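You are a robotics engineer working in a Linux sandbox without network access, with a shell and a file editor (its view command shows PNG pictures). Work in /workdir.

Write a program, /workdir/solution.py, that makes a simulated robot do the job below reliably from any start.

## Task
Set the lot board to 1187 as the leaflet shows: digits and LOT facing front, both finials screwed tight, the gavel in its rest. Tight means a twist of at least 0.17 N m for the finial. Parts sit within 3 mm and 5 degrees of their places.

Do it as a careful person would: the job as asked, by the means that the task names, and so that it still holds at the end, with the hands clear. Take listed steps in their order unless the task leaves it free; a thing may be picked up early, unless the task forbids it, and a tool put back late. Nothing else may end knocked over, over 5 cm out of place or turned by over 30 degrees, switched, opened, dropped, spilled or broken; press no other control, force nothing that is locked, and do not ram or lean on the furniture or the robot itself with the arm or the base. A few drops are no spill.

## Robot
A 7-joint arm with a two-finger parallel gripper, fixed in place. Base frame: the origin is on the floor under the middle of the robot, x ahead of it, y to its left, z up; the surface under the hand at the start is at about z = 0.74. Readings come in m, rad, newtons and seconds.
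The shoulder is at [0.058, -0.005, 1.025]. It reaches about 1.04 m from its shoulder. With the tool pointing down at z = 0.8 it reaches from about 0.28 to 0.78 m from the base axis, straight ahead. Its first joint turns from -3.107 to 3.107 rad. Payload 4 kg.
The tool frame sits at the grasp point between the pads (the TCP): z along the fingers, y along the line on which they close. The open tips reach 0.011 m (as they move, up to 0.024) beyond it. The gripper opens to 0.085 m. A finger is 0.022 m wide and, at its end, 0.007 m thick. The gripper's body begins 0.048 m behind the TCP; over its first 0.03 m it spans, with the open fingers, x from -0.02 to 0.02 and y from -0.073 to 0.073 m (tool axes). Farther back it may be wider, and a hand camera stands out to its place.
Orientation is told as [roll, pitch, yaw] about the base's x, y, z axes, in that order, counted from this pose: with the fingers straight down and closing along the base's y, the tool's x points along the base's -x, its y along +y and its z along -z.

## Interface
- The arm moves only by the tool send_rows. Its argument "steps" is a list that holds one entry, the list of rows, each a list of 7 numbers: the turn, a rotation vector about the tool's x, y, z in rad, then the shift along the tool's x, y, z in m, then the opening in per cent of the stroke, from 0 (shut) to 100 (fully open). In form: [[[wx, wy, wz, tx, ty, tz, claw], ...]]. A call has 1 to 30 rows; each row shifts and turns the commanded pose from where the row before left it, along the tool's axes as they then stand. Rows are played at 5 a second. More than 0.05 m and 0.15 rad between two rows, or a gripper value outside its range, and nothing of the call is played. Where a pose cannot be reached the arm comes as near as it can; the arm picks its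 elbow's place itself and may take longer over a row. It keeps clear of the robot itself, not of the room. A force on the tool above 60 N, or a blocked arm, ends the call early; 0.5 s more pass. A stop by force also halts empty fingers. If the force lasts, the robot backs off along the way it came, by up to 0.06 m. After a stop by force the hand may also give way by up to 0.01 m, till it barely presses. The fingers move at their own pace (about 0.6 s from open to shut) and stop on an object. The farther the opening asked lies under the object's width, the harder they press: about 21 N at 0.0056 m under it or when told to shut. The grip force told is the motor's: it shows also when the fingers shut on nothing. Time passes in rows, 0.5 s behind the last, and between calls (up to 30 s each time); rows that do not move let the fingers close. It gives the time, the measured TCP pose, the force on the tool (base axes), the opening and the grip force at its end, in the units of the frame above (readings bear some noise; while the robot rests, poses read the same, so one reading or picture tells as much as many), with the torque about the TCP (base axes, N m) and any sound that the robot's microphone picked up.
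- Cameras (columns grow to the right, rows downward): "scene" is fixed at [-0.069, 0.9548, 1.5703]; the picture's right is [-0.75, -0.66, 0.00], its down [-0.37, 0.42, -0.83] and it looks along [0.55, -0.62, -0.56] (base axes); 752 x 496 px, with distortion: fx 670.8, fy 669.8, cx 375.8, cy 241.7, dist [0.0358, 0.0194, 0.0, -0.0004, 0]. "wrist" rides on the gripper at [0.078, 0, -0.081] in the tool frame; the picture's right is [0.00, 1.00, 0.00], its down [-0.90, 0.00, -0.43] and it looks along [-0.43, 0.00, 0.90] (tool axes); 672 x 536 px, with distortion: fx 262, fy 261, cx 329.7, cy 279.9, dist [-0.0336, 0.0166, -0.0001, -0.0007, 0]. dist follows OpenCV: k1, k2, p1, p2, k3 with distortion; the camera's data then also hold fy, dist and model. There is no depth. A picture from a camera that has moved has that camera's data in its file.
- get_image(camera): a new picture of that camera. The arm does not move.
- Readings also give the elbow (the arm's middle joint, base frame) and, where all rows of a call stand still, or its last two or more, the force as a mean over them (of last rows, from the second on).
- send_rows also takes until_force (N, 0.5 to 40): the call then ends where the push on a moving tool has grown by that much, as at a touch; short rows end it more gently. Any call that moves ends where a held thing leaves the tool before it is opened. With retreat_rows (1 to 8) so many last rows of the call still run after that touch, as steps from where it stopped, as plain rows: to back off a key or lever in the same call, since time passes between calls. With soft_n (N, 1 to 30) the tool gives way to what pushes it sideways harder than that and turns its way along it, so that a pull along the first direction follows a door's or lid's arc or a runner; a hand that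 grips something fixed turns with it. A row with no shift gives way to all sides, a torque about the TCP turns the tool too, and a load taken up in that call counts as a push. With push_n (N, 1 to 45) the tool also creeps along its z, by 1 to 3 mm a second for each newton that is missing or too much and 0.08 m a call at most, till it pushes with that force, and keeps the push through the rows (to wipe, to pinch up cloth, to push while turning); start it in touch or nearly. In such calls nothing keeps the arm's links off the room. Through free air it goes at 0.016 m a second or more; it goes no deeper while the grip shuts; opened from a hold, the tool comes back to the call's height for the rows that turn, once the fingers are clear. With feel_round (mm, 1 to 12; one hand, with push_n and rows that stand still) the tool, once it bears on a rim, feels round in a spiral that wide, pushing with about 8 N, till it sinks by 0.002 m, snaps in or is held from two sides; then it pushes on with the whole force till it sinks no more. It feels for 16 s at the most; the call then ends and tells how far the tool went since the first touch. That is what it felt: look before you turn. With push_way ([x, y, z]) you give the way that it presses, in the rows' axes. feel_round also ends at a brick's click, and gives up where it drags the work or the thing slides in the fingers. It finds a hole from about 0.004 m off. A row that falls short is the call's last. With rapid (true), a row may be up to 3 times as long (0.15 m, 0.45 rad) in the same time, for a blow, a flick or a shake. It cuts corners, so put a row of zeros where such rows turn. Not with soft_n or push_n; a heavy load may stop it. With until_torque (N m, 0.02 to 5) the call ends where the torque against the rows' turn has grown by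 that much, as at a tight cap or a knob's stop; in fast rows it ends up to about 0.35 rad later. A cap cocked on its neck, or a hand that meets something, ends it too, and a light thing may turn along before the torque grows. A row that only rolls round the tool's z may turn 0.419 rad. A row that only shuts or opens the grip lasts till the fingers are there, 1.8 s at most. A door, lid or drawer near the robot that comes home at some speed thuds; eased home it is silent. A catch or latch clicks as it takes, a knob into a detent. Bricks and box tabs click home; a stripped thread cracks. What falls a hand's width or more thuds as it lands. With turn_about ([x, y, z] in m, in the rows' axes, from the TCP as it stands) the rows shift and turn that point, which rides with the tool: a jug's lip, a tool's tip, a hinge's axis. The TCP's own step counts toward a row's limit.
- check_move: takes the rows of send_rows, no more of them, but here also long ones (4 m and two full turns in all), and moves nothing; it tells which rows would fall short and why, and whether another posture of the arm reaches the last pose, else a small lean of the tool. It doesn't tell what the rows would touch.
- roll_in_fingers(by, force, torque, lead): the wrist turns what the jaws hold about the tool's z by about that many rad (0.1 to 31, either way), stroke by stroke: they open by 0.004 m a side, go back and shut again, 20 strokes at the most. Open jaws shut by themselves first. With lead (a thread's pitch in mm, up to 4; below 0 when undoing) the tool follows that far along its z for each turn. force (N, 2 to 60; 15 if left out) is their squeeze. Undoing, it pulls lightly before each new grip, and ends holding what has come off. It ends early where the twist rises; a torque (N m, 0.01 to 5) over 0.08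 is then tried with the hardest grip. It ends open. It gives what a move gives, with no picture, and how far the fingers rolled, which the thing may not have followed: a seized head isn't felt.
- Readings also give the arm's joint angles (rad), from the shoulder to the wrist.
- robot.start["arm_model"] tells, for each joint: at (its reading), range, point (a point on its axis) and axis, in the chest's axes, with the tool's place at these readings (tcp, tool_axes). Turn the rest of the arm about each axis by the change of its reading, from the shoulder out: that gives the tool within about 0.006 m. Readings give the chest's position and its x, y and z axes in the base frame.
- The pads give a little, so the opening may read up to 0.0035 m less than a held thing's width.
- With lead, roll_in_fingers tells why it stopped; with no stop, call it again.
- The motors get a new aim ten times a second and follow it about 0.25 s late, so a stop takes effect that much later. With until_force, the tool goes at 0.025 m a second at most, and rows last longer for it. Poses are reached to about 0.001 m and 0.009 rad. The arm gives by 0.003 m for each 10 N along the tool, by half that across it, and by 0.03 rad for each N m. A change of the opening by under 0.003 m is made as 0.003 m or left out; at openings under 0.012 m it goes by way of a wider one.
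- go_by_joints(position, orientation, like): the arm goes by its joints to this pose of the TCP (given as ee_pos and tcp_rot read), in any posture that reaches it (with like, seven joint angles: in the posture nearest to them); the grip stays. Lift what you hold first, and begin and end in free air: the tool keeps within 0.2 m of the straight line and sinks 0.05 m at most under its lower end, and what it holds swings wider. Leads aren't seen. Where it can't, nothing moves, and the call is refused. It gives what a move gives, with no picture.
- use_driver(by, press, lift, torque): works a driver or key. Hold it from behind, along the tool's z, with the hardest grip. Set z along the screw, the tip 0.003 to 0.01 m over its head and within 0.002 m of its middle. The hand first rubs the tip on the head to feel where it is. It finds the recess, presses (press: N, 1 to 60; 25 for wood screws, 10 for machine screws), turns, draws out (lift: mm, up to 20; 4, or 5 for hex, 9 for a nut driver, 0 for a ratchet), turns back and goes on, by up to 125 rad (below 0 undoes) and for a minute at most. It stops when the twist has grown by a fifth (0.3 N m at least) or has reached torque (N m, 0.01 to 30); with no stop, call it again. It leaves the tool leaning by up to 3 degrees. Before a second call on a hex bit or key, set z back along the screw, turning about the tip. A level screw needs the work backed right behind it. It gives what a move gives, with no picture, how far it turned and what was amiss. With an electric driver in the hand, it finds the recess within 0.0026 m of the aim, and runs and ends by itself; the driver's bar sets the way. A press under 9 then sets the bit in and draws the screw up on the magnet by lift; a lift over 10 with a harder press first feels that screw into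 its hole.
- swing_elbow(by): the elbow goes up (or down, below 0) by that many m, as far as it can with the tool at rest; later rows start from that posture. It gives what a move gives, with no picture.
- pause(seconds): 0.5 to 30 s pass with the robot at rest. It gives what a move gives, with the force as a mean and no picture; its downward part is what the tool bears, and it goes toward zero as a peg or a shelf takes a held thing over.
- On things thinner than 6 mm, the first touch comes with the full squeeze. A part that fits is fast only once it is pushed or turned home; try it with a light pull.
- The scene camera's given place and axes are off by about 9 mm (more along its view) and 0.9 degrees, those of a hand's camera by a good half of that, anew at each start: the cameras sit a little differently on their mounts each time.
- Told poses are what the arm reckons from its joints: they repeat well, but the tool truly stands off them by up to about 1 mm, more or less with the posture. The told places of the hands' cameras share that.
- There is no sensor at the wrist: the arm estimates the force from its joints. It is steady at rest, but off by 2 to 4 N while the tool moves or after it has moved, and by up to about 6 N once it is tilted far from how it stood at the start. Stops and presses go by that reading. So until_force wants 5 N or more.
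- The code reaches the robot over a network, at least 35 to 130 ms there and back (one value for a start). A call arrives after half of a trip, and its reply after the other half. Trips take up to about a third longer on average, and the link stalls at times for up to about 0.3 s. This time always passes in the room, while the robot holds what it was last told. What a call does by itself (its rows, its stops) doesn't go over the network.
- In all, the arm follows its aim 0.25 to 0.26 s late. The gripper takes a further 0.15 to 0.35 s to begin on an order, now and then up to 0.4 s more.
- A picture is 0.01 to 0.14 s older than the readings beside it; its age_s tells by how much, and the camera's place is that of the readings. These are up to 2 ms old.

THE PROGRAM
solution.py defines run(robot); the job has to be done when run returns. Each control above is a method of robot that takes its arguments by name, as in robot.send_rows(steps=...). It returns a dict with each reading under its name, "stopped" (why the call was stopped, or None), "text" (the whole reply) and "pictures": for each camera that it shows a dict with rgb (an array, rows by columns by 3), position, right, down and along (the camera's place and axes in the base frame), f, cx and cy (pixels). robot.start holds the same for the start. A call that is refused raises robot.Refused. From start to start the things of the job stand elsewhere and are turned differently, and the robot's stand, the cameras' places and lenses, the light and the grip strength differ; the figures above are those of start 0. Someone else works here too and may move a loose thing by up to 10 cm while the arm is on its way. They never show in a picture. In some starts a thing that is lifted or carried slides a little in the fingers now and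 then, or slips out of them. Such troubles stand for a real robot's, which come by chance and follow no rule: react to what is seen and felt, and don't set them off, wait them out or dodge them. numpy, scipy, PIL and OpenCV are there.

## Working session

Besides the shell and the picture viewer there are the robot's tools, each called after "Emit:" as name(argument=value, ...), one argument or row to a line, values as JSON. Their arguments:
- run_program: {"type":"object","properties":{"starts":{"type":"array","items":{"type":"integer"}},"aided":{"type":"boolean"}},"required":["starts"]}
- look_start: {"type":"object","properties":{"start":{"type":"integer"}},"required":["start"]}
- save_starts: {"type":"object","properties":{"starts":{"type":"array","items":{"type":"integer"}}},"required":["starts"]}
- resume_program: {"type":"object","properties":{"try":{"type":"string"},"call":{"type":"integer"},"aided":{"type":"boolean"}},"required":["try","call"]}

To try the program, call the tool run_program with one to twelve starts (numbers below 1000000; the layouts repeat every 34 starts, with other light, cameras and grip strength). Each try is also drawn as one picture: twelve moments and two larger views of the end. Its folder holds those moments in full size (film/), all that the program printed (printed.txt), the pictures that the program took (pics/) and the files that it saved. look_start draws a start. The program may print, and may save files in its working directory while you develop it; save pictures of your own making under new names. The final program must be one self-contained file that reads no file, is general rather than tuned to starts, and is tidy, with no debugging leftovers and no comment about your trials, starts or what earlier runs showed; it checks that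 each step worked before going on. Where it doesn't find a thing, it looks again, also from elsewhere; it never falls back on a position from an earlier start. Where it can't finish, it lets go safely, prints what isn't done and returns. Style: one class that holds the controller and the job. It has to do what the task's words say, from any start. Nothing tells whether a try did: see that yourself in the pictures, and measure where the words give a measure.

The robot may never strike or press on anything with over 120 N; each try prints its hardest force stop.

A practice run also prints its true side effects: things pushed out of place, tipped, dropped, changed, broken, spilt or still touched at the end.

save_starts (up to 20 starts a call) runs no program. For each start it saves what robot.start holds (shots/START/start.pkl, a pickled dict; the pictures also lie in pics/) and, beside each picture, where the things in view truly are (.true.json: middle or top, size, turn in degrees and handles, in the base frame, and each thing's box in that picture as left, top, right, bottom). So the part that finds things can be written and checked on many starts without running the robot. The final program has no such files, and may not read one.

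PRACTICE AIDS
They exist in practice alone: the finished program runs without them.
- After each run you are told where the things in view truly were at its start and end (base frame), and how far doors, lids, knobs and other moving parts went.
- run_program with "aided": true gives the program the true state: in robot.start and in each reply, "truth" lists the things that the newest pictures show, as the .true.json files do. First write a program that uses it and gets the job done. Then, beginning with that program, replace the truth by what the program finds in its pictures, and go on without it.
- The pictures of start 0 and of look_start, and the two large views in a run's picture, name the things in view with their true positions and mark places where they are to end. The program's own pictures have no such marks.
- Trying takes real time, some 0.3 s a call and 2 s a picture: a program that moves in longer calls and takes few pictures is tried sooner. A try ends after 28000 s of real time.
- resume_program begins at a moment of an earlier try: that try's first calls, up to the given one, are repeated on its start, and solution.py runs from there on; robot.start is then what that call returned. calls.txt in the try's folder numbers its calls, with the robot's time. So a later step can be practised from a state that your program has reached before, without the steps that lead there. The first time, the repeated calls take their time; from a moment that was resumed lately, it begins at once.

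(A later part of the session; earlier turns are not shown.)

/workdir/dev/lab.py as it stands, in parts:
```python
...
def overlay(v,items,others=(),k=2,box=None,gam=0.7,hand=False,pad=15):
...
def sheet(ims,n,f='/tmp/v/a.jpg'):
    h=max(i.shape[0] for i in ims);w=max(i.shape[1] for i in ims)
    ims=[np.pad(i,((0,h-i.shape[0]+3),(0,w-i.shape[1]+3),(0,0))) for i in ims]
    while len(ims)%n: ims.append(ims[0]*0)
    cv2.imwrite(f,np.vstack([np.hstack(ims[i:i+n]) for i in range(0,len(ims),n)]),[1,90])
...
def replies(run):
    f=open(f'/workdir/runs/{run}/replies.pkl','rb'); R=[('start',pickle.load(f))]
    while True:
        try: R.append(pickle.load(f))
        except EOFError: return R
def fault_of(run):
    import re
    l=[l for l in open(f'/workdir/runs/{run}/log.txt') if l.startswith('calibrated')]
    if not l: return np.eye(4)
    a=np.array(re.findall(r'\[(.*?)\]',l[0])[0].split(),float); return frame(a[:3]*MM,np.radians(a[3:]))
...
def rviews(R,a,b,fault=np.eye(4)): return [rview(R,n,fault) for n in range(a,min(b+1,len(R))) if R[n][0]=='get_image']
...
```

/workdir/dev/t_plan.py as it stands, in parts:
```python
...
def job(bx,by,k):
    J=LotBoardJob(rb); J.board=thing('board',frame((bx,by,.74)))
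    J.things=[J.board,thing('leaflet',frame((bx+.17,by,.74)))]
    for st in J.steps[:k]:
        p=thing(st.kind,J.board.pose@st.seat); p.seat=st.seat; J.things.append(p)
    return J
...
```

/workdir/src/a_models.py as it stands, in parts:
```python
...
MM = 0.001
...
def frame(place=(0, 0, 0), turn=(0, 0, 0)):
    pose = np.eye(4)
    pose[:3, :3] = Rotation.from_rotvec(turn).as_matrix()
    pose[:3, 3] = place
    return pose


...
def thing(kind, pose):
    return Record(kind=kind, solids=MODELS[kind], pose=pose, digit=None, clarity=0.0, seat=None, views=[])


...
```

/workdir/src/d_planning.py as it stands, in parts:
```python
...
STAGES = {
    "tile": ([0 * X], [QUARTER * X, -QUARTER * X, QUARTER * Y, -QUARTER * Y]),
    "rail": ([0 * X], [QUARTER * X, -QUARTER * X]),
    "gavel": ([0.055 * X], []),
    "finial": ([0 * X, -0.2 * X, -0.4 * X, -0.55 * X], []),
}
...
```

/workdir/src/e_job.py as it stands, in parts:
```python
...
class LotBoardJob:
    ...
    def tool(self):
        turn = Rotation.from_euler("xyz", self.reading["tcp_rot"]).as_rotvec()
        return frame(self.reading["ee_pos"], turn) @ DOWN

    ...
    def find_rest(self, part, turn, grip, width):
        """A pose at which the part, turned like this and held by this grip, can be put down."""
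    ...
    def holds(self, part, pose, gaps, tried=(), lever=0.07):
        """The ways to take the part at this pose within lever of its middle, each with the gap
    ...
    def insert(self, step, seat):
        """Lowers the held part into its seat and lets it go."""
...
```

```bash
cd /workdir; grep -n -E "SETBACK|DONE|plan|studied|stock" runs/015_start12/log.txt | cut -c1-220 | head -80; cat dev/lab.py; ls runs/015_start12
```

```text
4:  stock #30 board None 0.0 [530.6 150.1 740.    0.   -0.   -0. ]
5:  stock #30 leaflet None 0.0 [712.6 121.9 740.    0.    0.    1.4]
6:  stock #30 tile 1 0.71 [457.  414.7 783.   -0.   -0.   22.1]
7:  stock #30 tile 4 0.78 [479.9 356.7 783.   -0.    0.   21.8]
8:  stock #30 tile 7 0.63 [434.3 472.1 783.   -0.   -0.   21.6]
9:  stock #30 tile 3 0.78 [578.9 463.  783.   -0.   -0.   -5.9]
10:  stock #30 tile 1 0.85 [572.1 401.3 783.    0.   -0.   -6.1]
11:  stock #30 tile 8 0.77 [585.7 524.4 783.    0.   -0.   -5.9]
12:  stock #30 rail None 0.46 [ 597.2 -184.9  755.     0.    -0.    -3.1]
13:  stock #30 gavel None 0.0 [441.4 -63.4 757.6   3.1   0.7  26.3]
14:  stock #30 finial None 0.0 [ 724.2 -160.1  751.9   28.4 -111.3 -111.3]
15:  stock #30 finial None 0.0 [645.7 -49.4 751.9  64.2  76.7  76.7]
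20:  studied #37 tile 1 0.95 [457.  414.9 783.    0.   -0.   21.4]
21:  plan tile 1 of 1187 grasp [ 0.  0. 31.] [ 0.  0. -1.] gap 0.018 at [ 0.46  0.41  0.81 -1.2   0.   -0.  ] to seat [ 0.57  0.23  0.83 -1.57  0.   -0.  ]
28:SETBACK #46 in move the part slipped out of the fingers
29:  stock #65 board None 0.0 [530.5 149.9 740.    0.   -0.   -0. ]
30:  stock #65 leaflet None 0.0 [712.6 121.9 740.    0.    0.    1.4]
31:  stock #65 tile 4 0.78 [479.9 356.7 783.   -0.    0.   21.8]
32:  stock #65 tile 7 0.63 [434.3 472.1 783.   -0.   -0.   21.6]
33:  stock #65 tile 3 0.78 [578.9 463.  783.   -0.   -0.   -5.9]
34:  stock #65 tile 1 0.85 [572.1 401.3 783.    0.   -0.   -6.1]
35:  stock #65 tile 8 0.77 [585.7 524.4 783.    0.   -0.   -5.9]
36:  stock #65 rail None 0.46 [ 597.2 -184.9  755.     0.    -0.    -3.1]
37:  stock #65 gavel None 0.0 [441.4 -63.4 757.6   3.1   0.7  26.3]
38:  stock #65 finial None 0.0 [ 724.2 -160.1  751.9   28.4 -111.3 -111.3]
39:  stock #65 finial None 0.0 [645.7 -49.4 751.9  64.2  76.7  76.7]
40:  stock #65 tile None 0.14 [510.3 398.6 745.  -76.8  64.1  76.8]
43:  studied #69 tile 1 0.94 [572.7 401.1 783.    0.   -0.   -6.4]
44:  plan tile 1 of 1187 grasp [ 0.  0. 31.] [ 0.  0. -1.] gap 0.018 at [ 0.57  0.4   0.81 -1.68  0.   -0.  ] to seat [ 0.57  0.23  0.83 -1.57  0.   -0.  ]
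57:DONE #86 tile 1 of 1187 t 174.9 real 438
60:  studied #94 tile None 0.16 [510.9 398.3 750.2 -74.6  72.9  82.7]
61:SETBACK #94 in plan there is no way to take the tile 2 of 1187
62:  stock #113 board None 0.0 [530.7 150.4 739.9   0.   -0.   -0. ]
63:  stock #113 leaflet None 0.0 [712.6 121.9 740.    0.    0.    1.4]
64:  stock #113 tile 4 0.78 [479.9 356.7 783.   -0.    0.   21.8]
65:  stock #113 tile 7 0.63 [434.3 472.1 783.   -0.   -0.   21.6]
66:  stock #113 tile 3 0.78 [578.9 463.  783.   -0.   -0.   -5.9]
67:  stock #113 tile 8 0.77 [585.7 524.4 783.    0.   -0.   -5.9]
68:  stock #113 rail None 0.46 [ 597.2 -184.9  755.     0.    -0.    -3.1]
69:  stock #113 gavel None 0.0 [441.4 -63.4 757.6   3.1   0.7  26.3]
70:  stock #113 finial None 0.0 [ 724.2 -160.1  751.9   28.4 -111.3 -111.3]
71:  stock #113 finial None 0.0 [645.7 -49.4 751.9  64.2  76.7  76.7]
72:  stock #113 tile None 0.16 [510.9 398.3 750.2 -74.6  72.9  82.7]
76:  studied #118 tile None 0.19 [510.9 398.1 750.2 -74.4  73.   82.5]
77:SETBACK #118 in plan there is no way to take the tile 2 of 1187
79:  stock #138 board None 0.0 [530.2 149.7 739.9   0.   -0.   -0. ]
80:  stock #138 leaflet None 0.0 [712.6 121.9 740.    0.    0.    1.4]
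81:  stock #138 tile 4 0.78 [479.9 356.7 783.   -0.    0.   21.8]
82:  stock #138 tile 7 0.63 [434.3 472.1 783.   -0.   -0.   21.6]
83:  stock #138 tile 3 0.78 [578.9 463.  783.   -0.   -0.   -5.9]
84:  stock #138 tile 8 0.77 [585.7 524.4 783.    0.   -0.   -5.9]
85:  stock #138 rail None 0.46 [ 597.2 -184.9  755.     0.    -0.    -3.1]
86:  stock #138 gavel None 0.0 [441.4 -63.4 757.6   3.1   0.7  26.3]
87:  stock #138 finial None 0.0 [ 724.2 -160.1  751.9   28.4 -111.3 -111.3]
88:  stock #138 finial None 0.0 [645.7 -49.4 751.9  64.2  76.7  76.7]
89:  stock #138 tile None 0.19 [510.9 398.1 750.2 -74.4  73.   82.5]
92:  studied #142 tile None 0.17 [510.9 398.6 750.2 -74.4  73.   82.5]
93:SETBACK #142 in plan there is no way to take the tile 2 of 1187
94:  stock #160 board None 0.0 [530.5 150.  739.9   0.   -0.    0. ]
95:  stock #160 leaflet None 0.0 [712.6 121.9 740.    0.    0.    1.4]
96:  stock #160 tile 4 0.78 [479.9 356.7 783.   -0.    0.   21.8]
97:  stock #160 tile 7 0.63 [434.3 472.1 783.   -0.   -0.   21.6]
98:  stock #160 tile 3 0.78 [578.9 463.  783.   -0.   -0.   -5.9]
99:  stock #160 tile 8 0.77 [585.7 524.4 783.    0.   -0.   -5.9]
100:  stock #160 rail None 0.46 [ 597.2 -184.9  755.     0.    -0.    -3.1]
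101:  stock #160 gavel None 0.0 [441.4 -63.4 757.6   3.1   0.7  26.3]
102:  stock #160 finial None 0.0 [ 724.2 -160.1  751.9   28.4 -111.3 -111.3]
103:  stock #160 finial None 0.0 [645.7 -49.4 751.9  64.2  76.7  76.7]
104:  stock #160 tile None 0.17 [510.9 398.6 750.2 -74.4  73.   82.5]
107:  studied #164 tile None 0.2 [511.  398.6 750.2 -74.4  73.   82.5]
108:SETBACK #164 in plan there is no way to take the tile 2 of 1187
109:  stock #182 board None 0.0 [530.7 150.7 739.9   0.   -0.   -0. ]
110:  stock #182 leaflet None 0.0 [712.6 121.9 740.    0.    0.    1.4]
111:  stock #182 tile 4 0.78 [479.9 356.7 783.   -0.    0.   21.8]
112:  stock #182 tile 7 0.63 [434.3 472.1 783.   -0.   -0.   21.6]
113:  stock #182 tile 3 0.78 [578.9 463.  783.   -0.   -0.   -5.9]
114:  stock #182 tile 8 0.77 [585.7 524.4 783.    0.   -0.   -5.9]
115:  stock #182 rail None 0.46 [ 597.2 -184.9  755.     0.    -0.    -3.1]
116:  stock #182 gavel None 0.0 [441.4 -63.4 757.6   3.1   0.7  26.3]
117:  stock #182 finial None 0.0 [ 724.2 -160.1  751.9   28.4 -111.3 -111.3]
import sys,pickle,glob,time,json; import numpy as np, cv2
import types
def build(files):
    return ''.join(open('/workdir/src/'+f).read() for f in files)
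import os
S=types.ModuleType('S'); exec(compile(build(sorted(f for f in os.listdir('/workdir/src') if f.endswith('.py'))),'core','exec'),S.__dict__)
globals().update({k:v for k,v in S.__dict__.items() if not k.startswith('__')})
np.set_printoptions(precision=2,suppress=True,linewidth=170)
R0=np.diag([-1.,1,-1])
def toolpose(r):
    T=np.eye(4); T[:3,:3]=Rotation.from_euler('xyz',r['tcp_rot']).as_matrix()@R0; T[:3,3]=r['ee_pos']; return T
def mount_of(s):
    r=pickle.load(open(f'/workdir/shots/{s%34}/start.pkl','rb')); return inverse(toolpose(r))@camera_pose(r['pictures']['wrist'])
MOUNT=frame((.077,0,-.081),np.radians([-19.99,-19.99,88.37]))
def lv(f,fault=np.eye(4),w=None):
    r=pickle.load(open(f,'rb'))
    if w is None: w=r.get('reading',r).get('gripper_width',0.085)
    v=make_view(r['pictures']['wrist'],MOUNT,fault,w); v.truth=r.get('truth'); return v
def overlay(v,items,others=(),k=2,box=None,gam=0.7,hand=False,pad=15):
    P=[]
    for it in items:
        pts,n,t=outline(v,it,[o for o in [*items,*others] if o is not it])
        if len(pts):
            px=project(v,carry(it.pose,pts))[0]; off,cl=find_edges(v,px,n,t,2); P+=[(p,c*(abs(o)<1.2)) for p,c,o in zip(px,cl,off)]
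    if box=='auto':
        a=np.array([p for p,c in P]) if P else np.array([[300,250.]]); box=(*np.maximum(a.min(0)-pad,0).astype(int),*np.minimum(a.max(0)+pad,(672,536)).astype(int))
    x0,y0,x1,y1=box or (0,0,672,536)
    if k>50: k=max(1,min(14,k/max(x1-x0,y1-y0)))
    im=cv2.resize((255*(v.rgb[y0:y1,x0:x1,::-1]/255)**gam).astype(np.uint8),None,fx=k,fy=k,interpolation=cv2.INTER_CUBIC)
    f=lambda p:tuple(np.round((p-(x0,y0)+0.5)*k-0.5).astype(int).tolist())
    for p,c in P: cv2.circle(im,f(p),1,(0,255,0) if c>0.3 else (255,0,255),-1)
    if hand:
        for s in v.hand.solids:
            for e in s.ends:
                q,d=project(v,carry(v.hand.pose,e))
                if d.min()>0.01: cv2.line(im,f(q[0]),f(q[1]),(255,255,0),1)
    return im
def sheet(ims,n,f='/tmp/v/a.jpg'):
    h=max(i.shape[0] for i in ims);w=max(i.shape[1] for i in ims)
    ims=[np.pad(i,((0,h-i.shape[0]+3),(0,w-i.shape[1]+3),(0,0))) for i in ims]
    while len(ims)%n: ims.append(ims[0]*0)
    cv2.imwrite(f,np.vstack([np.hstack(ims[i:i+n]) for i in range(0,len(ims),n)]),[1,90])
def six(T): return np.r_[T[:3,3]*1000,np.degrees(turn_of(T))]
LAY=pickle.load(open('/workdir/dev/layouts.pkl','rb'))
def tr(s,name): return [t for t in LAY[s%34] if name in t['name']]
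FLAT=np.array([.02,.02,1e-5,1e-5,1e-5,.2]); CAM=np.array([.004]*3+[.008]*3)
def shapefit(make,par,jobs,sig=None,cam=True,spans=(4,3,2,2),verbose=True):
    """make(par)->list of (points_mm,tint); jobs: list of dict(item,views,others,slack). Camera fault per job."""
    from scipy.optimize import least_squares
    keys=list(par); x0=np.array([par[k] for k in keys],float); x=x0.copy(); sig=np.array([(sig or {}).get(k,3.) for k in keys])
    for span in spans:
        parts=make(dict(zip(keys,x))); solids=[solid(p,t) for p,t in parts]; M=[]
        for ji,j in enumerate(jobs):
            it=j['item']; it.solids=solids
            for v in j['views']:
                pts,n,t=outline(v,it,j.get('others',[]))
                if not len(pts): continue
                px=project(v,carry(it.pose,pts))[0]; off,cl=find_edges(v,px,n,t,span); q=px+n*off[:,None]
                own=np.argmin([abs((pts@s.planes[:,:3].T+s.planes[:,3]).max(1))+(t!=s.tint) for s in solids],0)
                for k in set(own):
                    m=(own==k)&(cl>0.2)
                    if m.any(): M.append((ji,v,k,q[m],np.sqrt(cl[m])))
        nj=len(jobs); per=12 if cam else 6
        def res(y):
            P=[np.asarray(p,float)*MM for p,t in make(dict(zip(keys,y)))]; o=[]; e=y[len(keys):].reshape(nj,per)
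            T=[frame(j['item'].pose[:3,3]+a[:3]*MM,a[3:6]*.01)@shifted(j['item'].pose,-j['item'].pose[:3,3]) for j,a in zip(jobs,e)]
            C=[frame(a[6:9]*MM,a[9:]*.01) if cam else np.eye(4) for a in e]; cache={}
            for ji,v,k,q,w in M:
                if (ji,id(v)) not in cache: cache[ji,id(v)]=inverse(v.camera@C[ji])@T[ji]
                s=carry(cache[ji,id(v)],P[k]); px=s[:,:2]/np.maximum(s[:,2:],.005)*v.focus+v.centre
                eq=ConvexHull(px).equations; o.append((q@eq[:,:2].T+eq[:,2]).max(1)*w)
            return np.concatenate(o),T,C
        y=np.r_[x,np.zeros(nj*per)]; S_=np.r_[sig,np.concatenate([np.r_[j['slack'][:3]/MM,j['slack'][3:]*100,[5]*3+[1]*3][:per] for j in jobs])]; y0=np.r_[x0,np.zeros(nj*per)]
        r=res(y)[0]; J=np.array([(res(y+0.02*d)[0]-r)/0.02 for d in np.eye(len(y))]).T; dy=0*y
        for tol in (span*.6,span*.4,span*.25,span*.2,span*.2):
            w=1/(1+((r+J@dy)/tol)**2)**2; dy=np.linalg.solve(J.T@(J*w[:,None])+np.diag(S_**-2.),-J.T@(r*w)-(y-y0)/S_**2)
        y+=dy; x=y[:len(keys)]; r,T,C=res(y)
        for j,t,c in zip(jobs,T,C):
            j['item'].pose=t; j['fault']=j.get('fault',np.eye(4))@c
            for v in j['views']: v.camera=v.camera@c
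        if verbose: print(span,len(r),np.median(abs(r)).round(3))
    sd=np.sqrt(np.diag(np.linalg.inv(J.T@(J*w[:,None])+np.diag(S_**-2.))))
    print(', '.join(f'{k} {a:.2f}±{b:.2f}' for k,a,b in zip(keys,x,sd)))
    solids=[solid(p,t) for p,t in make(dict(zip(keys,x)))]
    for j in jobs: j['item'].solids=solids
    return dict(zip(keys,x))

KIND={'lot board':'board','header rail':'rail','finial':'finial','gavel':'gavel','tile holder':'holder','leaflet':'leaflet'}
def from_truth(t):
    n=t['name']; k='tile' if n.startswith('number') else KIND.get(n)
    if not k: return None
    T=frame(t['centre'],(0,0,np.radians(t['yaw']+90)))
    if k in('board','holder'): T[2,3]=TABLE
    if k=='leaflet': T[2,3]=TABLE; T=T@frame((-.0965,0,0))
    if k=='gavel': T=T@frame((0,.0905,0.004),(0.04,0,0))
    if k=='finial': T=T@frame(turn=(np.radians(t['tilt']),0,0))@frame((0,0,-.009))
    a=thing(k,T); a.name=n; return a
def scene(T): return [x for x in map(from_truth,T) if x]
def replies(run):
    f=open(f'/workdir/runs/{run}/replies.pkl','rb'); R=[('start',pickle.load(f))]
    while True:
        try: R.append(pickle.load(f))
        except EOFError: return R
def fault_of(run):
    import re
    l=[l for l in open(f'/workdir/runs/{run}/log.txt') if l.startswith('calibrated')]
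    if not l: return np.eye(4)
    a=np.array(re.findall(r'\[(.*?)\]',l[0])[0].split(),float); return frame(a[:3]*MM,np.radians(a[3:]))
def rview(R,n,fault=np.eye(4)):
    d=R[n][1]; p=dict(d['pictures']['wrist']); p['rgb']=cv2.imdecode(p['rgb'],1)
    w=next(r[1]['gripper_width'] for r in R[n::-1] if isinstance(r[1],dict) and 'gripper_width' in r[1])
    v=make_view(p,MOUNT,fault,w); v.truth=d.get('truth'); v.n=n; return v
def rviews(R,a,b,fault=np.eye(4)): return [rview(R,n,fault) for n in range(a,min(b+1,len(R))) if R[n][0]=='get_image']
def tintim(v): return np.dstack([v.tints[WHITE],np.maximum(v.tints[BRASS],v.tints[WOOD]//2),v.tints[RED]])
calls.txt
film
film.png
log.txt
pics
printed.txt
replies.pkl
solution.py
```

```bash
cd /workdir; grep -n -E "SETBACK|DONE|plan|studied" runs/015_start5/log.txt | cut -c1-220 | tail -60; echo; grep -n -E "SETBACK|DONE" runs/015_start16/log.txt | cut -c1-200
```

```text
59:  studied #81 tile 8 0.94 [555.  362.5 782.4   0.    0.4   8.5]
60:  plan tile 3 of 1187 grasp [ 0.  0. 31.] [ 0.  0. -1.] gap 0.018 at [ 0.56  0.36  0.81 -1.42 -0.    0.01] to seat [ 0.62 -0.03  0.83 -1.57 -0.   -0.  ]
75:DONE #99 tile 3 of 1187 t 180.5 real 448
78:  studied #103 tile 7 0.94 [471.7 371.6 783.    0.   -0.   -1.2]
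79:  plan tile 4 of 1187 grasp [ 0.  0. 31.] [ 0.  0. -1.] gap 0.018 at [ 0.47  0.37  0.81 -1.59  0.   -0.  ] to seat [ 0.62 -0.08  0.83 -1.57 -0.   -0.  ]
92:DONE #120 tile 4 of 1187 t 213.3 real 490
95:  studied #126 rail None 0.88 [ 643.7 -368.4  755.    -0.    -0.   178.9]
96:  plan header rail grasp [  0. -30.  16.] [ 0.  0. -1.] gap 0.018 at [ 0.64 -0.34  0.77 -1.59  0.   -0.  ] to seat [ 0.62 -0.03  0.87 -4.71 -0.   -0.  ]
111:DONE #143 header rail t 256.7 real 549
114:  studied #148 finial None 0.0 [ 705.9 -224.5  751.9   50.3   92.9   92.9]
115:  plan left finial grasp [  0. -14.   6.] [ 0.  1. -0.] gap 0.018 at [ 0.71 -0.22  0.77 -5.71  0.   -0.  ] to rest [ 0.38 -0.03  0.77 -1.57 -0.    0.  ]
127:  studied #171 finial None 0.0 [ 381.3  -19.7  751.9   -0.5  127.1 -127.1]
128:  plan left finial grasp [  0. -16.  16.] [ 0.    0.82 -0.57] gap 0.018 at [ 0.38 -0.04  0.77 -4.7   0.61  0.  ] to rest [ 0.42  0.09  0.77 -1.05  0.66  0.38]
135:SETBACK #182 in move the part slipped out of the fingers
146:  studied #207 finial None 0.0 [353.9  25.5 753.3  68.7 -95.5 -68. ]
147:  plan left finial grasp [  0. -16. -12.] [0.   0.91 0.41] gap 0.018 at [ 0.36  0.02  0.77 -3.41  0.03  0.12] to rest [ 0.38 -0.01  0.77 -2.09 -0.11  0.06]
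159:  studied #226 finial None 0.0 [ 381.2  -23.5  753.   -35.6 -126.3   93.9]
160:  plan left finial grasp [  0. -16.  -5.] [0.   0.98 0.21] gap 0.018 at [ 0.38 -0.02  0.77 -2.08  0.14  0.08] to rest [ 0.38 -0.02  0.77 -1.38  0.06  0.16]
171:  studied #247 finial None 0.0 [ 380.9  -20.1  752.9   21.  -142.7  107.3]
172:  plan left finial grasp [  0. -16.  -5.] [0.   0.98 0.21] gap 0.018 at [ 0.38 -0.02  0.77 -1.43  0.08  0.01] to rest [ 0.38 -0.02  0.77 -1.05  0.07  0.04]
183:  studied #266 finial None 0.0 [376.8 -23.5 753.  -41.2 122.4 -91. ]
184:  plan left finial grasp [  0. -16.  -5.] [0.   0.98 0.21] gap 0.018 at [ 0.38 -0.02  0.77 -4.06  0.07  0.05] to rest [ 0.38 -0.02  0.77 -2.09 -0.07  0.04]
195:  studied #286 finial None 0.0 [ 379.7  -20.2  753.  -103.6   29.6  -22. ]
196:  plan left finial grasp [  0. -16.  -5.] [0.   0.98 0.21] gap 0.018 at [ 0.38 -0.02  0.77 -2.13 -0.07  0.04] to rest [ 0.38 -0.02  0.77 -2.09 -0.07  0.04]
205:SETBACK #299 in bring the left finial can't be taken the right way
215:  studied #322 finial None 0.0 [ 380.7  -20.5  753.  -103.7   29.2  -21.7]
216:  plan left finial grasp [  0. -16.  -5.] [0.   0.98 0.21] gap 0.018 at [ 0.38 -0.02  0.77 -2.12 -0.07  0.04] to rest [ 0.38 -0.02  0.77 -2.09 -0.07  0.04]
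228:  studied #339 finial None 0.0 [ 381.1  -20.5  753.  -103.8   28.5  -21.2]
229:  plan left finial grasp [  0. -16. -12.] [0.   0.91 0.41] gap 0.018 at [ 0.38 -0.03  0.77 -2.16  0.18  0.05] to rest [ 0.38 -0.03  0.77 -1.77  0.15  0.12]
241:  studied #360 finial None 0.0 [ 378.2  -20.6  752.9 -105.4   16.5   -0.4]
242:  plan left finial grasp [  0. -16.  -5.] [0.   0.98 0.21] gap 0.018 at [ 0.38 -0.02  0.77 -1.73 -0.08  0.01] to rest [ 0.38 -0.02  0.77 -2.09 -0.07  0.04]
254:  studied #379 finial None 0.0 [ 382.1  -20.6  753.  -104.1   27.4  -20.4]
255:  plan left finial grasp [  0. -16. -12.] [0.   0.91 0.41] gap 0.018 at [ 0.38 -0.03  0.77 -2.14  0.18  0.06] to rest [ 0.38 -0.03  0.77 -1.77  0.15  0.12]
266:  studied #400 finial None 0.0 [ 380.4  -20.3  752.9 -105.6   15.6    0.3]
267:  plan left finial grasp [  0. -20.   7.] [ 0.    0.98 -0.21] gap 0.018 at [ 0.38 -0.01  0.77 -1.71 -0.5   0.07] to rest [ 0.38 -0.01  0.77 -1.57 -0.5   0.  ]
276:SETBACK #414 in bring the left finial can't be taken the right way
287:  studied #439 finial None 0.0 [ 380.2  -20.3  753.  -106.7   -0.4    0.3]
288:  plan left finial grasp [  0. -16. -12.] [0.   0.91 0.41] gap 0.018 at [ 0.38 -0.03  0.77 -1.56  0.13  0.  ] to rest [ 0.38 -0.03  0.77 -1.05  0.11  0.06]
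299:  studied #458 finial None 0.0 [ 376.8  -20.6  753.  -104.8  -23.4   17.4]
300:  plan left finial grasp [  0. -16.  -5.] [0.   0.98 0.21] gap 0.018 at [ 0.38 -0.02  0.77 -4.31 -0.13  0.1 ] to rest [ 0.38 -0.02  0.77 -3.85 -0.16  0.03]
305:SETBACK #466 in move the part slipped out of the fingers
316:  studied #491 finial None 0.0 [ 382.9  -18.6  751.9   24.  -114.2 -114.2]
317:  plan left finial grasp [  0. -15.  15.] [ 0.    0.71 -0.71] gap 0.018 at [ 0.38 -0.01  0.77 -1.16 -0.72 -0.32] to rest [ 0.38 -0.03  0.77 -1.57  0.39 -0.  ]
329:  studied #513 finial None 0.0 [381.4 -26.3 747.4  -0.5  -0.1 -10.8]
330:  plan left finial grasp [ 0.  0. 19.] [ 0.  0. -1.] gap 0.018 at [ 0.38 -0.03  0.77 -1.76 -0.01 -0.  ] to seat [ 0.62  0.12  0.9  -1.57 -0.   -0.  ]
337:SETBACK #522 in move the part slipped out of the fingers
347:  studied #545 finial None 0.0 [415.8 -32.9 751.9  70.2  67.9  67.9]
348:  plan left finial grasp [  0. -17.  14.] [ 0.    0.91 -0.42] gap 0.018 at [ 0.43 -0.03  0.77 -3.18  0.01  0.44] to rest [ 0.41  0.05  0.77 -1.05  0.64  0.37]
360:  studied #567 finial None 0.0 [412.6  55.3 747.    0.   -0.   -3.4]
361:  plan left finial grasp [ 0.  0. 19.] [ 0.  0. -1.] gap 0.018 at [ 0.41  0.06  0.77 -1.63  0.   -0.  ] to seat [ 0.62  0.12  0.9  -1.57 -0.   -0.  ]
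380:DONE #593 left finial t 1122.1 real 1723
383:  studied #598 finial None 0.0 [ 741.2 -304.2  747.     0.    -0.     0.9]
384:  plan right finial grasp [ 0. -1. 21.] [ 0.    0.21 -0.98] gap 0.018 at [ 0.74 -0.3   0.77 -1.03 -0.18 -0.11] to seat [ 0.62 -0.12  0.9  -1.57 -0.21 -0.  ]
403:DONE #624 right finial t 1335.1 real 2022
406:  studied #628 gavel None 0.0 [ 437.2 -228.8  757.6    3.1    0.6   21.9]
407:  plan gavel grasp [ -4. -48.  16.] [ 0.24  0.   -0.97] gap 0.018 at [ 0.45 -0.28  0.77 -4.34  0.14 -0.21] to seat [ 0.55  0.04  0.8  -4.71  0.   -0.24]
420:SETBACK #650 in inspect the gavel is not in its seat
429:  studied #675 gavel None 0.0 [555.6  82.5 781.8  -0.   -0.   -0.3]
430:  plan gavel grasp [ -4. -38.  15.] [ 0.28  0.   -0.96] gap 0.018 at [ 0.55  0.04  0.8  -1.58 -0.   -0.28] to seat [ 0.55  0.05  0.8  -1.57  0.   -0.28]
443:DONE #694 gavel t 1436.2 real 2139

36:DONE #54 tile 1 of 1187 t 124.9 real 351
53:DONE #77 tile 2 of 1187 t 160.5 real 397
71:DONE #101 tile 3 of 1187 t 199.9 real 448
88:DONE #122 tile 4 of 1187 t 230.8 real 490
105:DONE #144 header rail t 264.2 real 537
141:DONE #196 left finial t 518.5 real 867
147:SETBACK #204 in pick the finial has moved
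160:SETBACK #231 in pick the finial has moved
217:DONE #324 right finial t 901.2 real 1471
250:DONE #373 gavel t 972.9 real 1552
```

```bash
cd /workdir; mkdir -p /tmp/v; rm -f /tmp/v/a.jpg; cat > /tmp/t1.py <<'E'
import sys; sys.path.insert(0,'/workdir/dev')
from lab import *
R=replies('015_start12'); F=fault_of('015_start12')
vs=rviews(R,88,94,F)
t=thing('tile',frame(np.array([510.9,398.3,750.2])*MM,np.radians([-74.6,72.9,82.7])))
ims=[overlay(v,[t],k=1) for v in vs]
sheet(ims,2)
for u in vs[-1].truth: print(u['name'],u['centre'],u['size'],u['yaw'],u['tilt'])
E
python3 /tmp/t1.py; cat dev/fake.py; cat dev/t_plan.py
```

```text
number one tile [0.51, 0.399, 0.75] [0.046, 0.01, 0.07] -170.0 92
number one tile [0.569, 0.228, 0.799] [0.046, 0.01, 0.07] -90.0 0
number eight tile [0.586, 0.525, 0.783] [0.046, 0.01, 0.07] -96.0 0
number seven tile [0.434, 0.472, 0.783] [0.046, 0.01, 0.07] -68.0 0
header rail [0.597, -0.184, 0.755] [0.274, 0.026, 0.03] -93.0 0
gavel [0.481, -0.144, 0.753] [0.215, 0.066, 0.034] -64.0 2
finial [0.654, -0.048, 0.752] [0.024, 0.024, 0.032] -169.0 87
finial [0.719, -0.152, 0.752] [0.024, 0.024, 0.032] -62.0 87
number four tile [0.479, 0.357, 0.783] [0.046, 0.01, 0.07] -68.0 0
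tile holder [0.457, 0.415, 0.751] [0.19, 0.05, 0.022] -68.0 0
lot board [0.53, 0.15, 0.808] [0.29, 0.14, 0.136] -90.0 0
number three tile [0.579, 0.463, 0.783] [0.046, 0.01, 0.07] -96.0 0
tile holder [0.579, 0.463, 0.751] [0.19, 0.05, 0.022] -96.0 0
leaflet [0.806, 0.128, 0.873] [0.42, 0.193, 0.265] -88.0 0
thumb nut [0.475, 0.752, 0.746] [0.018, 0.018, 0.012] -90.0 0
import sys; sys.path.insert(0,'/workdir/dev')
from lab import *
import re,traceback
WORD={'one':'1','three':'3','four':'4','seven':'7','eight':'8'}
def layout(s):
    """true things, completed from runs"""
    T={(t['name'],tuple(t['centre'])):t for t in LAY[s]}; leaf=None
    for d in sorted(glob.glob('/workdir/runs/0[0-9][0-9]_start*')):
        if int(d.split('start')[1])%34==s and os.path.exists(d+'/log.txt'):
            for l in open(d+'/log.txt'):
                if ' leaflet None' in l and leaf is None and '008_' not in d:
                    a=np.array(re.findall(r'\[(.*?)\]',l)[0].split(),float); leaf=thing('leaflet',frame(a[:3]*MM,np.radians(a[3:])))
    out=[]
    for t in T.values():
        a=from_truth(t)
        if a is None or a.kind=='holder': continue
        if a.kind=='tile': a.digit=WORD[t['name'].split()[1]]; out+=holder_under('tile',a.pose)
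        if a.kind=='finial' and t['tilt']>45: a.pose=frame(np.array(t['centre'])*(1,1,0),Z*np.radians(t['yaw']))@resting('finial',QUARTER*X)@frame(-Z*.009)
        if a.kind=='gavel': a.pose=frame(a.pose[:3,3]*(1,1,0),Z*np.radians(t['yaw']+90))@resting('gavel',.055*X)
        a.clarity=1; out.append(a)
    if not any(a.kind=='leaflet' for a in out) and leaf: out.append(leaf)
    return out
class Fake:
    class Refused(Exception): pass
    def __init__(s): s.T=pose_of(np.array([.444,.12,1.03,0,0,0])); s.w=.085; s.rows=0; s.job=None; s.start=s.r(); s.wid=0; s.carry=0
    def r(s,text=''):
        w=s.T[:3,3]-WRIST*s.T[:3,2]
        return dict(ee_pos=s.T[:3,3].copy(),tcp_rot=Rotation.from_matrix((s.T@DOWN)[:3,:3]).as_euler('xyz'),gripper_width=s.w,stopped=None,text=text,elbow=(w+SHOULDER)/2,ft_force=[0,0,0])
    def send_rows(s,steps,**k):
        for r in steps[0]:
            assert length(np.array(r[:3]))<.15 and length(np.array(r[3:6]))<.05
            s.T=s.T@frame(r[3:6],r[:3]); s.w=r[6]*.00085 or s.wid; s.rows+=1; s.carry+=r[6]==0
            if not in_reach(s.T,-.008): print('   unreachable',stance_of(s.T),posture(s.T))
        return s.r()
    def go_by_joints(s,position,orientation,like): s.T=pose_of(np.r_[position,orientation[2],0,0]); return s.r()
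    def roll_in_fingers(s,**k): s.w=.036; return s.r('torque asked for')
class Job(LotBoardJob):
    def look(s):
        s.mounts.append([*MOUNT[:3,3],*turn_of(MOUNT)]); return Record(hand=Record(pose=s.tool()))
    def read(s,p,v):
        if len(v)<2: s.notes.append('%s views %d'%(p.kind,len(v)))
    def pick(s,part,plan):
        s.robot.wid=plan.way.width; a=stance_of(plan.pose@plan.way.tool); b=stance_of((s.board.pose@plan.seat if plan.rest is None else plan.rest)@plan.way.tool)
        s.notes.append('%s%d>%d%s%s'%(part.kind[0],np.degrees(length(a[4:])),np.degrees(length(b[4:])),'R'*(plan.rest is not None),'!'*(plan.gap<.015)+'!!'*(s.caution<1))); super().pick(part,plan)
    def put_down(s,rest):
        p=s.held.part; super().put_down(rest)
        if p.kind=='finial' and rest[2,2]>.8: p.pose=frame(rest[:3,3]*(1,1,0))@resting('finial',0*X)
    def attempt(s,a,*k):
        try: a(*k)
        except Setback as e: s.notes.append('SETBACK %s @%s'%(e,'/'.join(f.name for f in traceback.extract_tb(e.__traceback__)[-3:]))); return False
        return True
def run1(s,things=None):
    things=things or layout(s)
    kinds=[a.kind for a in things]
    rb=Fake(); J=Job(rb); J.notes=[]
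    if 'board' not in kinds: return 'no board'
    J.steps=[st for st in J.steps if any(a.kind==st.kind and a.digit==st.digit for a in things)]
    S.search=lambda kind,v,known,h=(): [a for a in things if (a.kind==kind or kind=='tile' and a.kind=='holder') and not any(a is b for b in known)]
    S.best_fit=lambda kind,poses,*a: (.9,poses[0]); S.fit=lambda *a,**k: np.eye(4); S.PATIENCE=1; S.belief=lambda *a:.9; S.print=lambda *a:None
    t=time.time(); J.run(); return ' '.join(n for n in J.notes if 'views 9' not in n)+' rows %d carry %d %.0fs'%(rb.rows,rb.carry,time.time()-t)+('' if 'leaflet' in kinds else ' (no leaflet)')
if __name__=='__main__':
    for s in map(int,sys.argv[1:]) if sys.argv[1:] else range(34): print(s,run1(s),flush=True)
import sys; sys.path.insert(0,'/workdir/dev')
from lab import *
class Rb: pass
rb=Rb(); rb.start=replies('009_start3')[0][1]
def job(bx,by,k):
    J=LotBoardJob(rb); J.board=thing('board',frame((bx,by,.74)))
    J.things=[J.board,thing('leaflet',frame((bx+.17,by,.74)))]
    for st in J.steps[:k]:
        p=thing(st.kind,J.board.pose@st.seat); p.seat=st.seat; J.things.append(p)
    return J
def chain(J,k,pose):
    st=J.steps[k]; p=thing(st.kind,pose); p.digit=st.digit; p.clarity=1; J.things.append(p); out=[]; t=time.time()
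    for _ in range(5):
        try: pl=J.plan(p,st)
        except Setback as e: out.append('FAIL'); break
        a=stance_of(pl.pose@pl.way.tool); b=stance_of((J.board.pose@pl.seat if pl.rest is None else pl.rest)@pl.way.tool)
        out.append('w%d lean %d->%d%s'%(pl.way.width*1000,np.degrees(length(a[4:])),np.degrees(length(b[4:])),'' if pl.rest is None else ' rest '+str(attitude(pl.rest).round(1))))
        if pl.rest is None: break
        p.pose=pl.rest
        if st.kind=='finial': p.pose=frame(pl.rest[:3,3]*(1,1,0))@resting('finial',0*X)
    return ' | '.join(out)+' %.1fs'%(time.time()-t)
if __name__=='__main__':
  rng=np.random.default_rng(1)
  for k,turns in ((2,[QUARTER*Y,-QUARTER*Y,QUARTER*X,np.pi*X]),(4,[0*X,QUARTER*Y,np.pi*Y]),(5,[QUARTER*X]*3),(7,[.055*X]*4)):
    for turn in turns:
      for rep in range(2):
        J=job(rng.choice([.53,.63]),rng.choice([0,.1,.2]),k); kind=J.steps[k].kind
        pos=(rng.uniform(.36,.68),rng.uniform(.38,.45) if kind=='tile' else rng.uniform(-.36,-.3),0); h=rng.uniform(0,6.28)
        print(kind,turn.round(1),np.round(pos[:2],2),round(h,1),J.board.pose[:2,3],chain(J,k,frame(pos,Z*h)@resting(kind,turn)))
```

View /tmp/v/a.jpg

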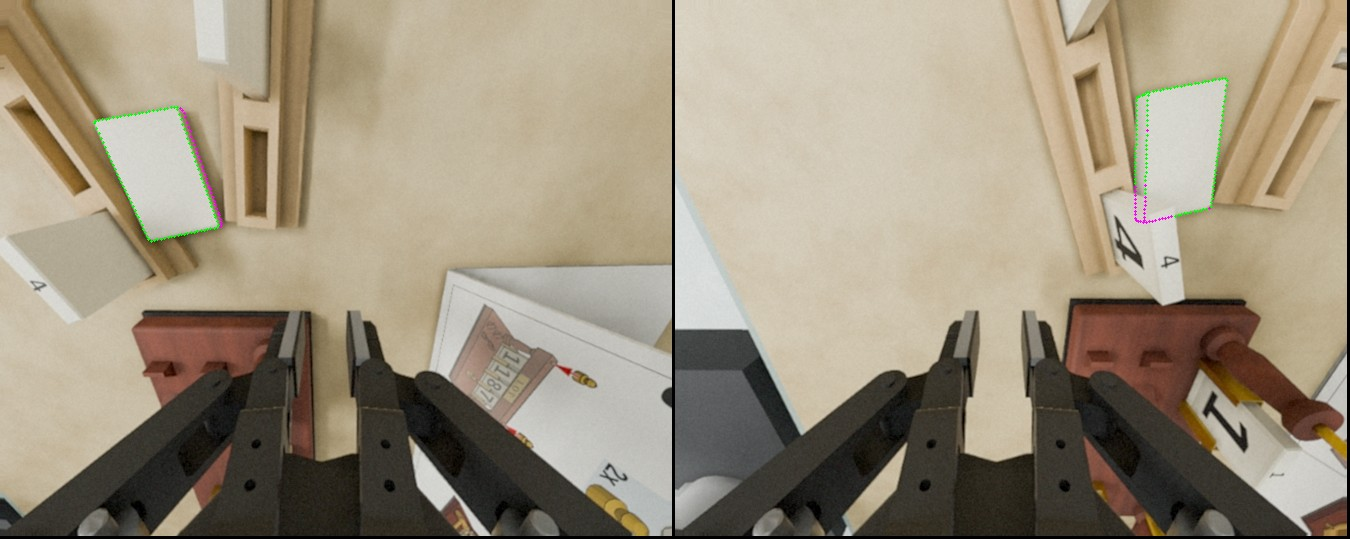

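```bash
cd /workdir; cat > /tmp/t2.py <<'E'
import sys; sys.path.insert(0,'/workdir/dev')
from t_plan import *
J=job(.58,0,5)
p=thing('finial',frame(np.array([380.7,-20.5,753])*MM,np.radians([-103.7,29.2,-21.7]))); J.things.append(p)
for J.caution in (1,.5):
  plans=list(J.holds(p,p.pose,(0.018,0.01)))
  seen=set()
  for pl in plans:
    if id(pl.way) in seen: continue
    seen.add(id(pl.way))
    print(J.caution,pl.way.tool[:3,2].round(2),pl.way.tool[:3,1].round(0),pl.way.cost,[J.find_rest(p,t,pl.way.tool,pl.way.width) is not None for t in STAGES['finial'][0]])
E
python3 /tmp/t2.py; sed -n 112,146p runs/015_start5/log.txt | cut -c1-200; sed -n 405,421p runs/015_start5/log.txt | cut -c1-200;  sed -n 141,165p runs/015_start16/log.txt | cut -c1-200
```

```text
1 [0.   0.98 0.21] [1. 0. 0.] 6.8 [False, False, False, False]
1 [0.   0.98 0.21] [-1.  0.  0.] 6.8 [False, False, False, False]
1 [0.   0.91 0.41] [1. 0. 0.] 7.6 [False, False, False, False]
1 [ 0.    0.98 -0.21] [1. 0. 0.] 8.2 [False, False, True, True]
1 [0.   0.91 0.41] [-1.  0.  0.] 7.6 [False, False, False, False]
1 [ 0.  1. -0.] [1. 0. 0.] 9.0 [False, False, False, True]
1 [ 0.    0.98 -0.21] [-1.  0.  0.] 8.2 [False, False, False, False]
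1 [0.   0.98 0.21] [1. 0. 0.] 9.8 [False, False, False, False]
1 [ 0.  1. -0.] [-1.  0.  0.] 9.0 [False, False, False, False]
1 [0.   0.98 0.21] [-1.  0.  0.] 9.8 [False, False, False, False]
0.5 [0.   0.98 0.21] [1. 0. 0.] 6.8 [False, False, False, False]
0.5 [0.   0.98 0.21] [-1.  0.  0.] 6.8 [False, False, False, False]
0.5 [0.   0.91 0.41] [1. 0. 0.] 7.6 [False, False, False, False]
0.5 [ 0.    0.98 -0.21] [1. 0. 0.] 8.2 [False, False, True, True]
0.5 [0.   0.91 0.41] [-1.  0.  0.] 7.6 [False, False, False, False]
0.5 [ 0.  1. -0.] [1. 0. 0.] 9.0 [False, False, False, True]
0.5 [ 0.    0.98 -0.21] [-1.  0.  0.] 8.2 [False, False, False, True]
0.5 [0.   0.98 0.21] [1. 0. 0.] 9.8 [False, False, False, False]
0.5 [ 0.  1. -0.] [-1.  0.  0.] 9.0 [False, False, False, False]
0.5 [0.   0.98 0.21] [-1.  0.  0.] 9.8 [False, False, False, False]
      fit #148 study finial 0.73 [ 705.9 -224.5  751.9   50.3   92.9   92.9] d [-0.4  0.   0.2 -0.   1.2 -0. ] ERR [ 1.4 -0.5 -0.1] yaw -147.0 tilt 87
      fit #148 study finial 0.72 [ 705.5 -224.3  752.4   48.    91.1   93.7] d [ 0.3  0.5 -0.2 -2.2  0.2 -1.1] ERR [ 1.  -0.4  0.7] yaw -147.0 tilt 87
  studied #148 finial None 0.0 [ 705.9 -224.5  751.9   50.3   92.9   92.9]
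  plan left finial grasp [  0. -14.   6.] [ 0.  1. -0.] gap 0.018 at [ 0.71 -0.22  0.77 -5.71  0.   -0.  ] to rest [ 0.38 -0.03  0.77 -1.57 -0.    0.  ]
      fit #153 pick finial 0.84 [ 705.1 -223.4  751.9  -81.8   44.5  -44.5] d [-1.3  0.  -0.1  0.   0.2 -0. ] ERR [ 0.7  0.5 -0.1] yaw -147.0 tilt 87
      fit #153 pick finial 0.70 [ 705.8 -224.4  751.9  -82.    44.   -44. ] d [-0.1 -0.  -0.   0.  -0.4 -0. ] ERR [ 1.3 -0.4 -0.1] yaw -147.0 tilt 87
      move #155 True [ 710.8 -221.1  766. ] err [ 0.2  0.4 -0.1 -0.6  1.1 -5.3] [-0.6, 0.6, -0.2] 0.041
      move #157 True [ 710.8 -221.1  806. ] err [-0.3  0.2 -0.6 -0.6  1.1 -5.3] [-0.7, 0.0, -2.3] 0.0239
  picked #157 0.0239 38.9
      grip #162 0.77 [ 380.6  -21.   787.1    0.4  127.2 -127.1] d [-0.3 -0.5  0.3  0.  -0.  -0. ] ERR [ 0.6 -1.   0.1] yaw 68.0 tilt 88
      move #163 True [380.1 -25.3 777.6] err [ 0.3 -0.8 -0.4 -1.  -0.   1. ] [-1.0, 1.2, 0.3] 0.0236
   #164 send_rows stopped in row 9: the force on the tool changed by as much as was asked; the commanded pose now lies on the row's line, as far along as the tool got [-0.4, 1.2, 0.8] [-0.04, -0.1, 0.
      move #164 False [380.1 -25.3 765.1] err [ 0.8 -0.5  0.8 -1.  -0.   3. ] [-0.4, 1.2, 0.8] 0.0236
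      fit #171 study finial 0.70 [ 381.3  -19.7  751.9   -0.5  127.1 -127.1] d [-1.3 -0.  -0.3  0.  -0.4  0. ] ERR [ 1.3 -0.7 -0.1] yaw 90.0 tilt 87
      fit #171 study finial 0.72 [ 381.3  -20.   752.1    4.5 -122.3  128.5] d [-0.  -0.2  0.2  2.8  0.1 -3.9] ERR [ 1.4 -0.9  0.6] yaw 90.0 tilt 87
  studied #171 finial None 0.0 [ 381.3  -19.7  751.9   -0.5  127.1 -127.1]
  plan left finial grasp [  0. -16.  16.] [ 0.    0.82 -0.57] gap 0.018 at [ 0.38 -0.04  0.77 -4.7   0.61  0.  ] to rest [ 0.42  0.09  0.77 -1.05  0.66  0.38]
      fit #176 pick finial 0.71 [ 380.6  -19.4  751.9   -0.9  126.9 -126.9] d [ 0.7  0.  -0.3  0.  -0.4  0. ] ERR [ 0.7 -0.4 -0.1] yaw 90.0 tilt 87
      fit #176 pick finial 0.74 [ 381.   -19.7  751.9   -0.6  127.  -127. ] d [ 0.2 -0.  -0.   0.  -0.1  0. ] ERR [ 1.1 -0.7 -0.1] yaw 90.0 tilt 87
      move #178 True [381.2 -35.3 767.9] err [-0.7  0.1 -0.6  5.7  2.1  0.9] [-0.1, 1.6, 2.9] 0.0414
      move #180 True [381.2 -35.3 807.9] err [-0.5  0.2 -0.5  4.1  0.2 -1.9] [1.2, 1.8, 0.0] 0.0239
  picked #180 0.0239 39.0
   #182 send_rows stopped in row 20: the held thing left the tool; the commanded pose is now the measured one [0.0, 0.3, 0.0] [0.07, -0.1, 0.19] 0.0
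SETBACK #182 in move the part slipped out of the fingers
  stock #202 board None 0.0 [580.6  -0.5 739.7  -0.   -0.   -0. ]
  stock #202 leaflet None 0.0 [777.4  57.  740.   -0.   -0.  -10. ]
  stock #202 tile 3 0.7 [564.1 300.9 783.   -0.   -0.    8.6]
  stock #202 tile 4 0.59 [468.3 247.4 783.   -0.   -0.   -1.8]
  stock #202 gavel None 0.0 [ 437.3 -228.8  757.6    3.1    0.6   21.7]
  stock #202 finial None 0.0 [ 741.7 -304.5  747.     0.    -0.    -1.4]
  stock #202 finial None 0.0 [354.2  25.5 751.9  56.2 -86.6 -86.6]
   #205 swing_elbow out of reach, approached as far as the arm can: row 1 [-1.2, 0.7, 0.0] [-0.02, -0.18, -0.04] 0.0847
      fit #207 study finial 0.52 [354.5  26.  751.9  66.3 -73.8 -73.8] d [-0.6 -0.  -0.1 -0.  17.8  0. ] ERR [ 0.6 -1.   1.9] yaw 99.0 tilt 108
      fit #207 study finial 0.78 [353.9  25.5 753.3  68.7 -95.5 -68. ] d [ 0.6  1.4  0.5 16.4 -9.5  4.6] ERR [ 0.6 -0.2  0.7] yaw 99.0 tilt 108
  studied #207 finial None 0.0 [353.9  25.5 753.3  68.7 -95.5 -68. ]
      fit #628 study gavel 0.66 [ 437.2 -228.7  757.4    2.5    0.1   21.9] d [-0.   0.  -0.2 -0.7 -0.3 -0. ] ERR [ 1.  -0.6  0.5] yaw -68.0 tilt 2
  studied #628 gavel None 0.0 [ 437.2 -228.8  757.6    3.1    0.6   21.9]
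  plan gavel grasp [ -4. -48.  16.] [ 0.24  0.   -0.97] gap 0.018 at [ 0.45 -0.28  0.77 -4.34  0.14 -0.21] to seat [ 0.55  0.04  0.8  -4.71  0.   -0.24]
      fit #632 pick gavel 0.59 [ 436.4 -229.5  757.6    3.1    0.6   22.3] d [-1.  -0.4  0.  -0.   0.   0.4] ERR [ 0.7 -1.1 -0.4] yaw -68.0 tilt 2
      fit #632 pick gavel 0.64 [ 437.2 -228.8  757.6    3.1    0.6   21.9] d [-0. -0.  0. -0. -0. -0.] ERR [ 0.9 -0.7 -0.4] yaw -68.0 tilt 2
      move #634 True [ 451.8 -275.5  770.6] err [-0.4 -0.8 -0.5  3.8  2.3 -0.6] [-0.1, 0.2, 0.5] 0.0289
      move #636 True [ 451.8 -275.5  810.6] err [ 0.2 -0.6  0.4  3.8  2.3 -0.6] [-1.3, 0.0, -0.1] 0.011
  picked #636 0.011 39.0
      grip #640 0.90 [552.5  86.3 822.1  -2.1  -0.3  -0.6] d [-2.4  2.5  1.7 -2.1  0.  -0.2] ERR [-1.4  1.9  3.4] yaw -91.0 tilt 4
      fit #640 refit_board board 0.69 [580.5   0.2 740.6  -0.   -0.    0.1] d [-0.8  0.7  0.1 -0.  -0.   0.1] ERR [0.5 0.2 0.6] yaw -90.0 tilt 0
      move #641 True [550.   34.6 814.2] err [ 0.3 -0.1  1.3 -1.7 -2.2 -5.1] [-1.4, 1.9, -1.0] 0.011
      move #642 True [549.9  34.1 809.3] err [ 0.5 -0.4  0.9  1.2  0.9 -1.6] [-1.3, 1.7, -0.9] 0.011
      move #643 True [549.9  34.1 792.3] err [ 1.5  0.4  5.  -3.6 -2.3 -2.8] [-3.1, 0.3, 5.3] 0.011
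      fit #646 refit_board board 0.74 [580.2  -0.4 740.4  -0.   -0.   -0. ] d [-0.3 -0.6 -0.2 -0.  -0.  -0.1] ERR [ 0.2 -0.4  0.4] yaw -90.0 tilt 0
      fit #650 inspect gavel 0.91 [555.5  82.5 782.1  -2.1  -0.6  -1.2] d [ 3.5 -2.1  0.3 -2.1 -0.6 -1.2] ERR [-0.5 -0.9  3.4] yaw -91.0 tilt 0
SETBACK #650 in inspect the gavel is not in its seat
   #652 go_by_joints  [-0.1, 1.6, -0.7] [-0.05, -0.16, -0.09] 0.0228
DONE #196 left finial t 518.5 real 867
      fit #201 study finial 0.81 [ 750.9 -181.8  751.9   68.2   71.    71. ] d [ 0.1  0.   0.4  0.   0.3 -0. ] ERR [-0.1 -0.4 -0.1] yaw -177.0 tilt 87
      fit #201 study finial 0.82 [ 750.5 -181.7  752.4   66.1   70.3   71.6] d [ 0.1  0.5 -0.4 -1.8  0.3 -0.8] ERR [-0.5 -0.3  0.7] yaw -177.0 tilt 87
  studied #201 finial None 0.0 [ 750.9 -181.8  751.9   68.2   71.    71. ]
  plan right finial grasp [  0. -20.   2.] [ 0.  1. -0.] gap 0.018 at [ 0.75 -0.18  0.77 -3.1  -0.15 -0.01] to rest [ 0.55 -0.27  0.76 -2.62  0.51 -0.88]
      fit #204 pick finial 0.19 [ 749.7 -183.7  751.9  -76.4   63.4  -74.1] d [ 1.9  0.3 -1.2 -0.   0.3 -0. ] ERR [27.7  2.6  0.9] yaw 60.0 tilt 106
SETBACK #204 in pick the finial has moved
  stock #223 board None 0.0 [579.4 100.3 740.3  -0.   -0.    0.1]
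  stock #223 leaflet None 0.0 [745.4 216.9 740.   -0.   -0.    3.9]
  stock #223 tile 3 0.93 [613.2 390.6 783.   -0.   -0.   39. ]
  stock #223 tile 4 0.57 [426.  241.9 783.   -0.   -0.   -8. ]
  stock #223 gavel None 0.0 [476.3 -98.1 757.6   3.1  -0.9 -30.9]
  stock #223 finial None 0.0 [ 699.2 -189.6  751.9   63.5   77.6   77.6]
   #226 swing_elbow out of reach, approached as far as the arm can: row 1 [-1.3, -2.3, 3.1] [0.36, -0.28, 0.02] 0.0852
      fit #228 study finial 0.50 [ 704.2 -188.6  747.     0.     0.     3.7] d [  0.   -4.9   5.1 -65.5 -74.9 -74.9] ERR [-4.8 -0.6  6. ] yaw 73.0 tilt 108
      fit #228 study finial 0.62 [ 700.9 -189.   753.1   -2.1   -4.2    1.3] d [-3.4 -0.2  6.1 -2.3 -4.1 -2.4] ERR [-8.8 -0.7 12. ] yaw 73.0 tilt 108
  studied #228 finial None 0.0 [ 700.9 -189.   753.1   -2.1   -4.2    1.3]
  plan right finial grasp [ 0.  0. 19.] [ 0.  0. -1.] gap 0.018 at [ 0.7  -0.19  0.77 -1.55 -0.04 -0.07] to seat [ 0.62 -0.02  0.9  -1.57 -0.   -0.  ]
      fit #231 pick finial 0.33 [ 701.8 -187.4  753.1   -2.1   -4.2    1.4] d [ 1.   1.6 -0.   0.  -0.   0.1] ERR [-7.9  0.9 12. ] yaw 73.0 tilt 108
SETBACK #231 in pick the finial has moved
  stock #250 board None 0.0 [579.5 100.4 740.3  -0.   -0.    0.1]
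  stock #250 leaflet None 0.0 [745.4 216.9 740.   -0.   -0.    3.9]
  stock #250 tile 3 0.93 [613.2 390.6 783.   -0.   -0.   39. ]
  stock #250 tile 4 0.57 [426.  241.9 783.   -0.   -0.   -8. ]
  stock #250 gavel None 0.0 [476.3 -98.1 757.6   3.1  -0.9 -30.9]
```

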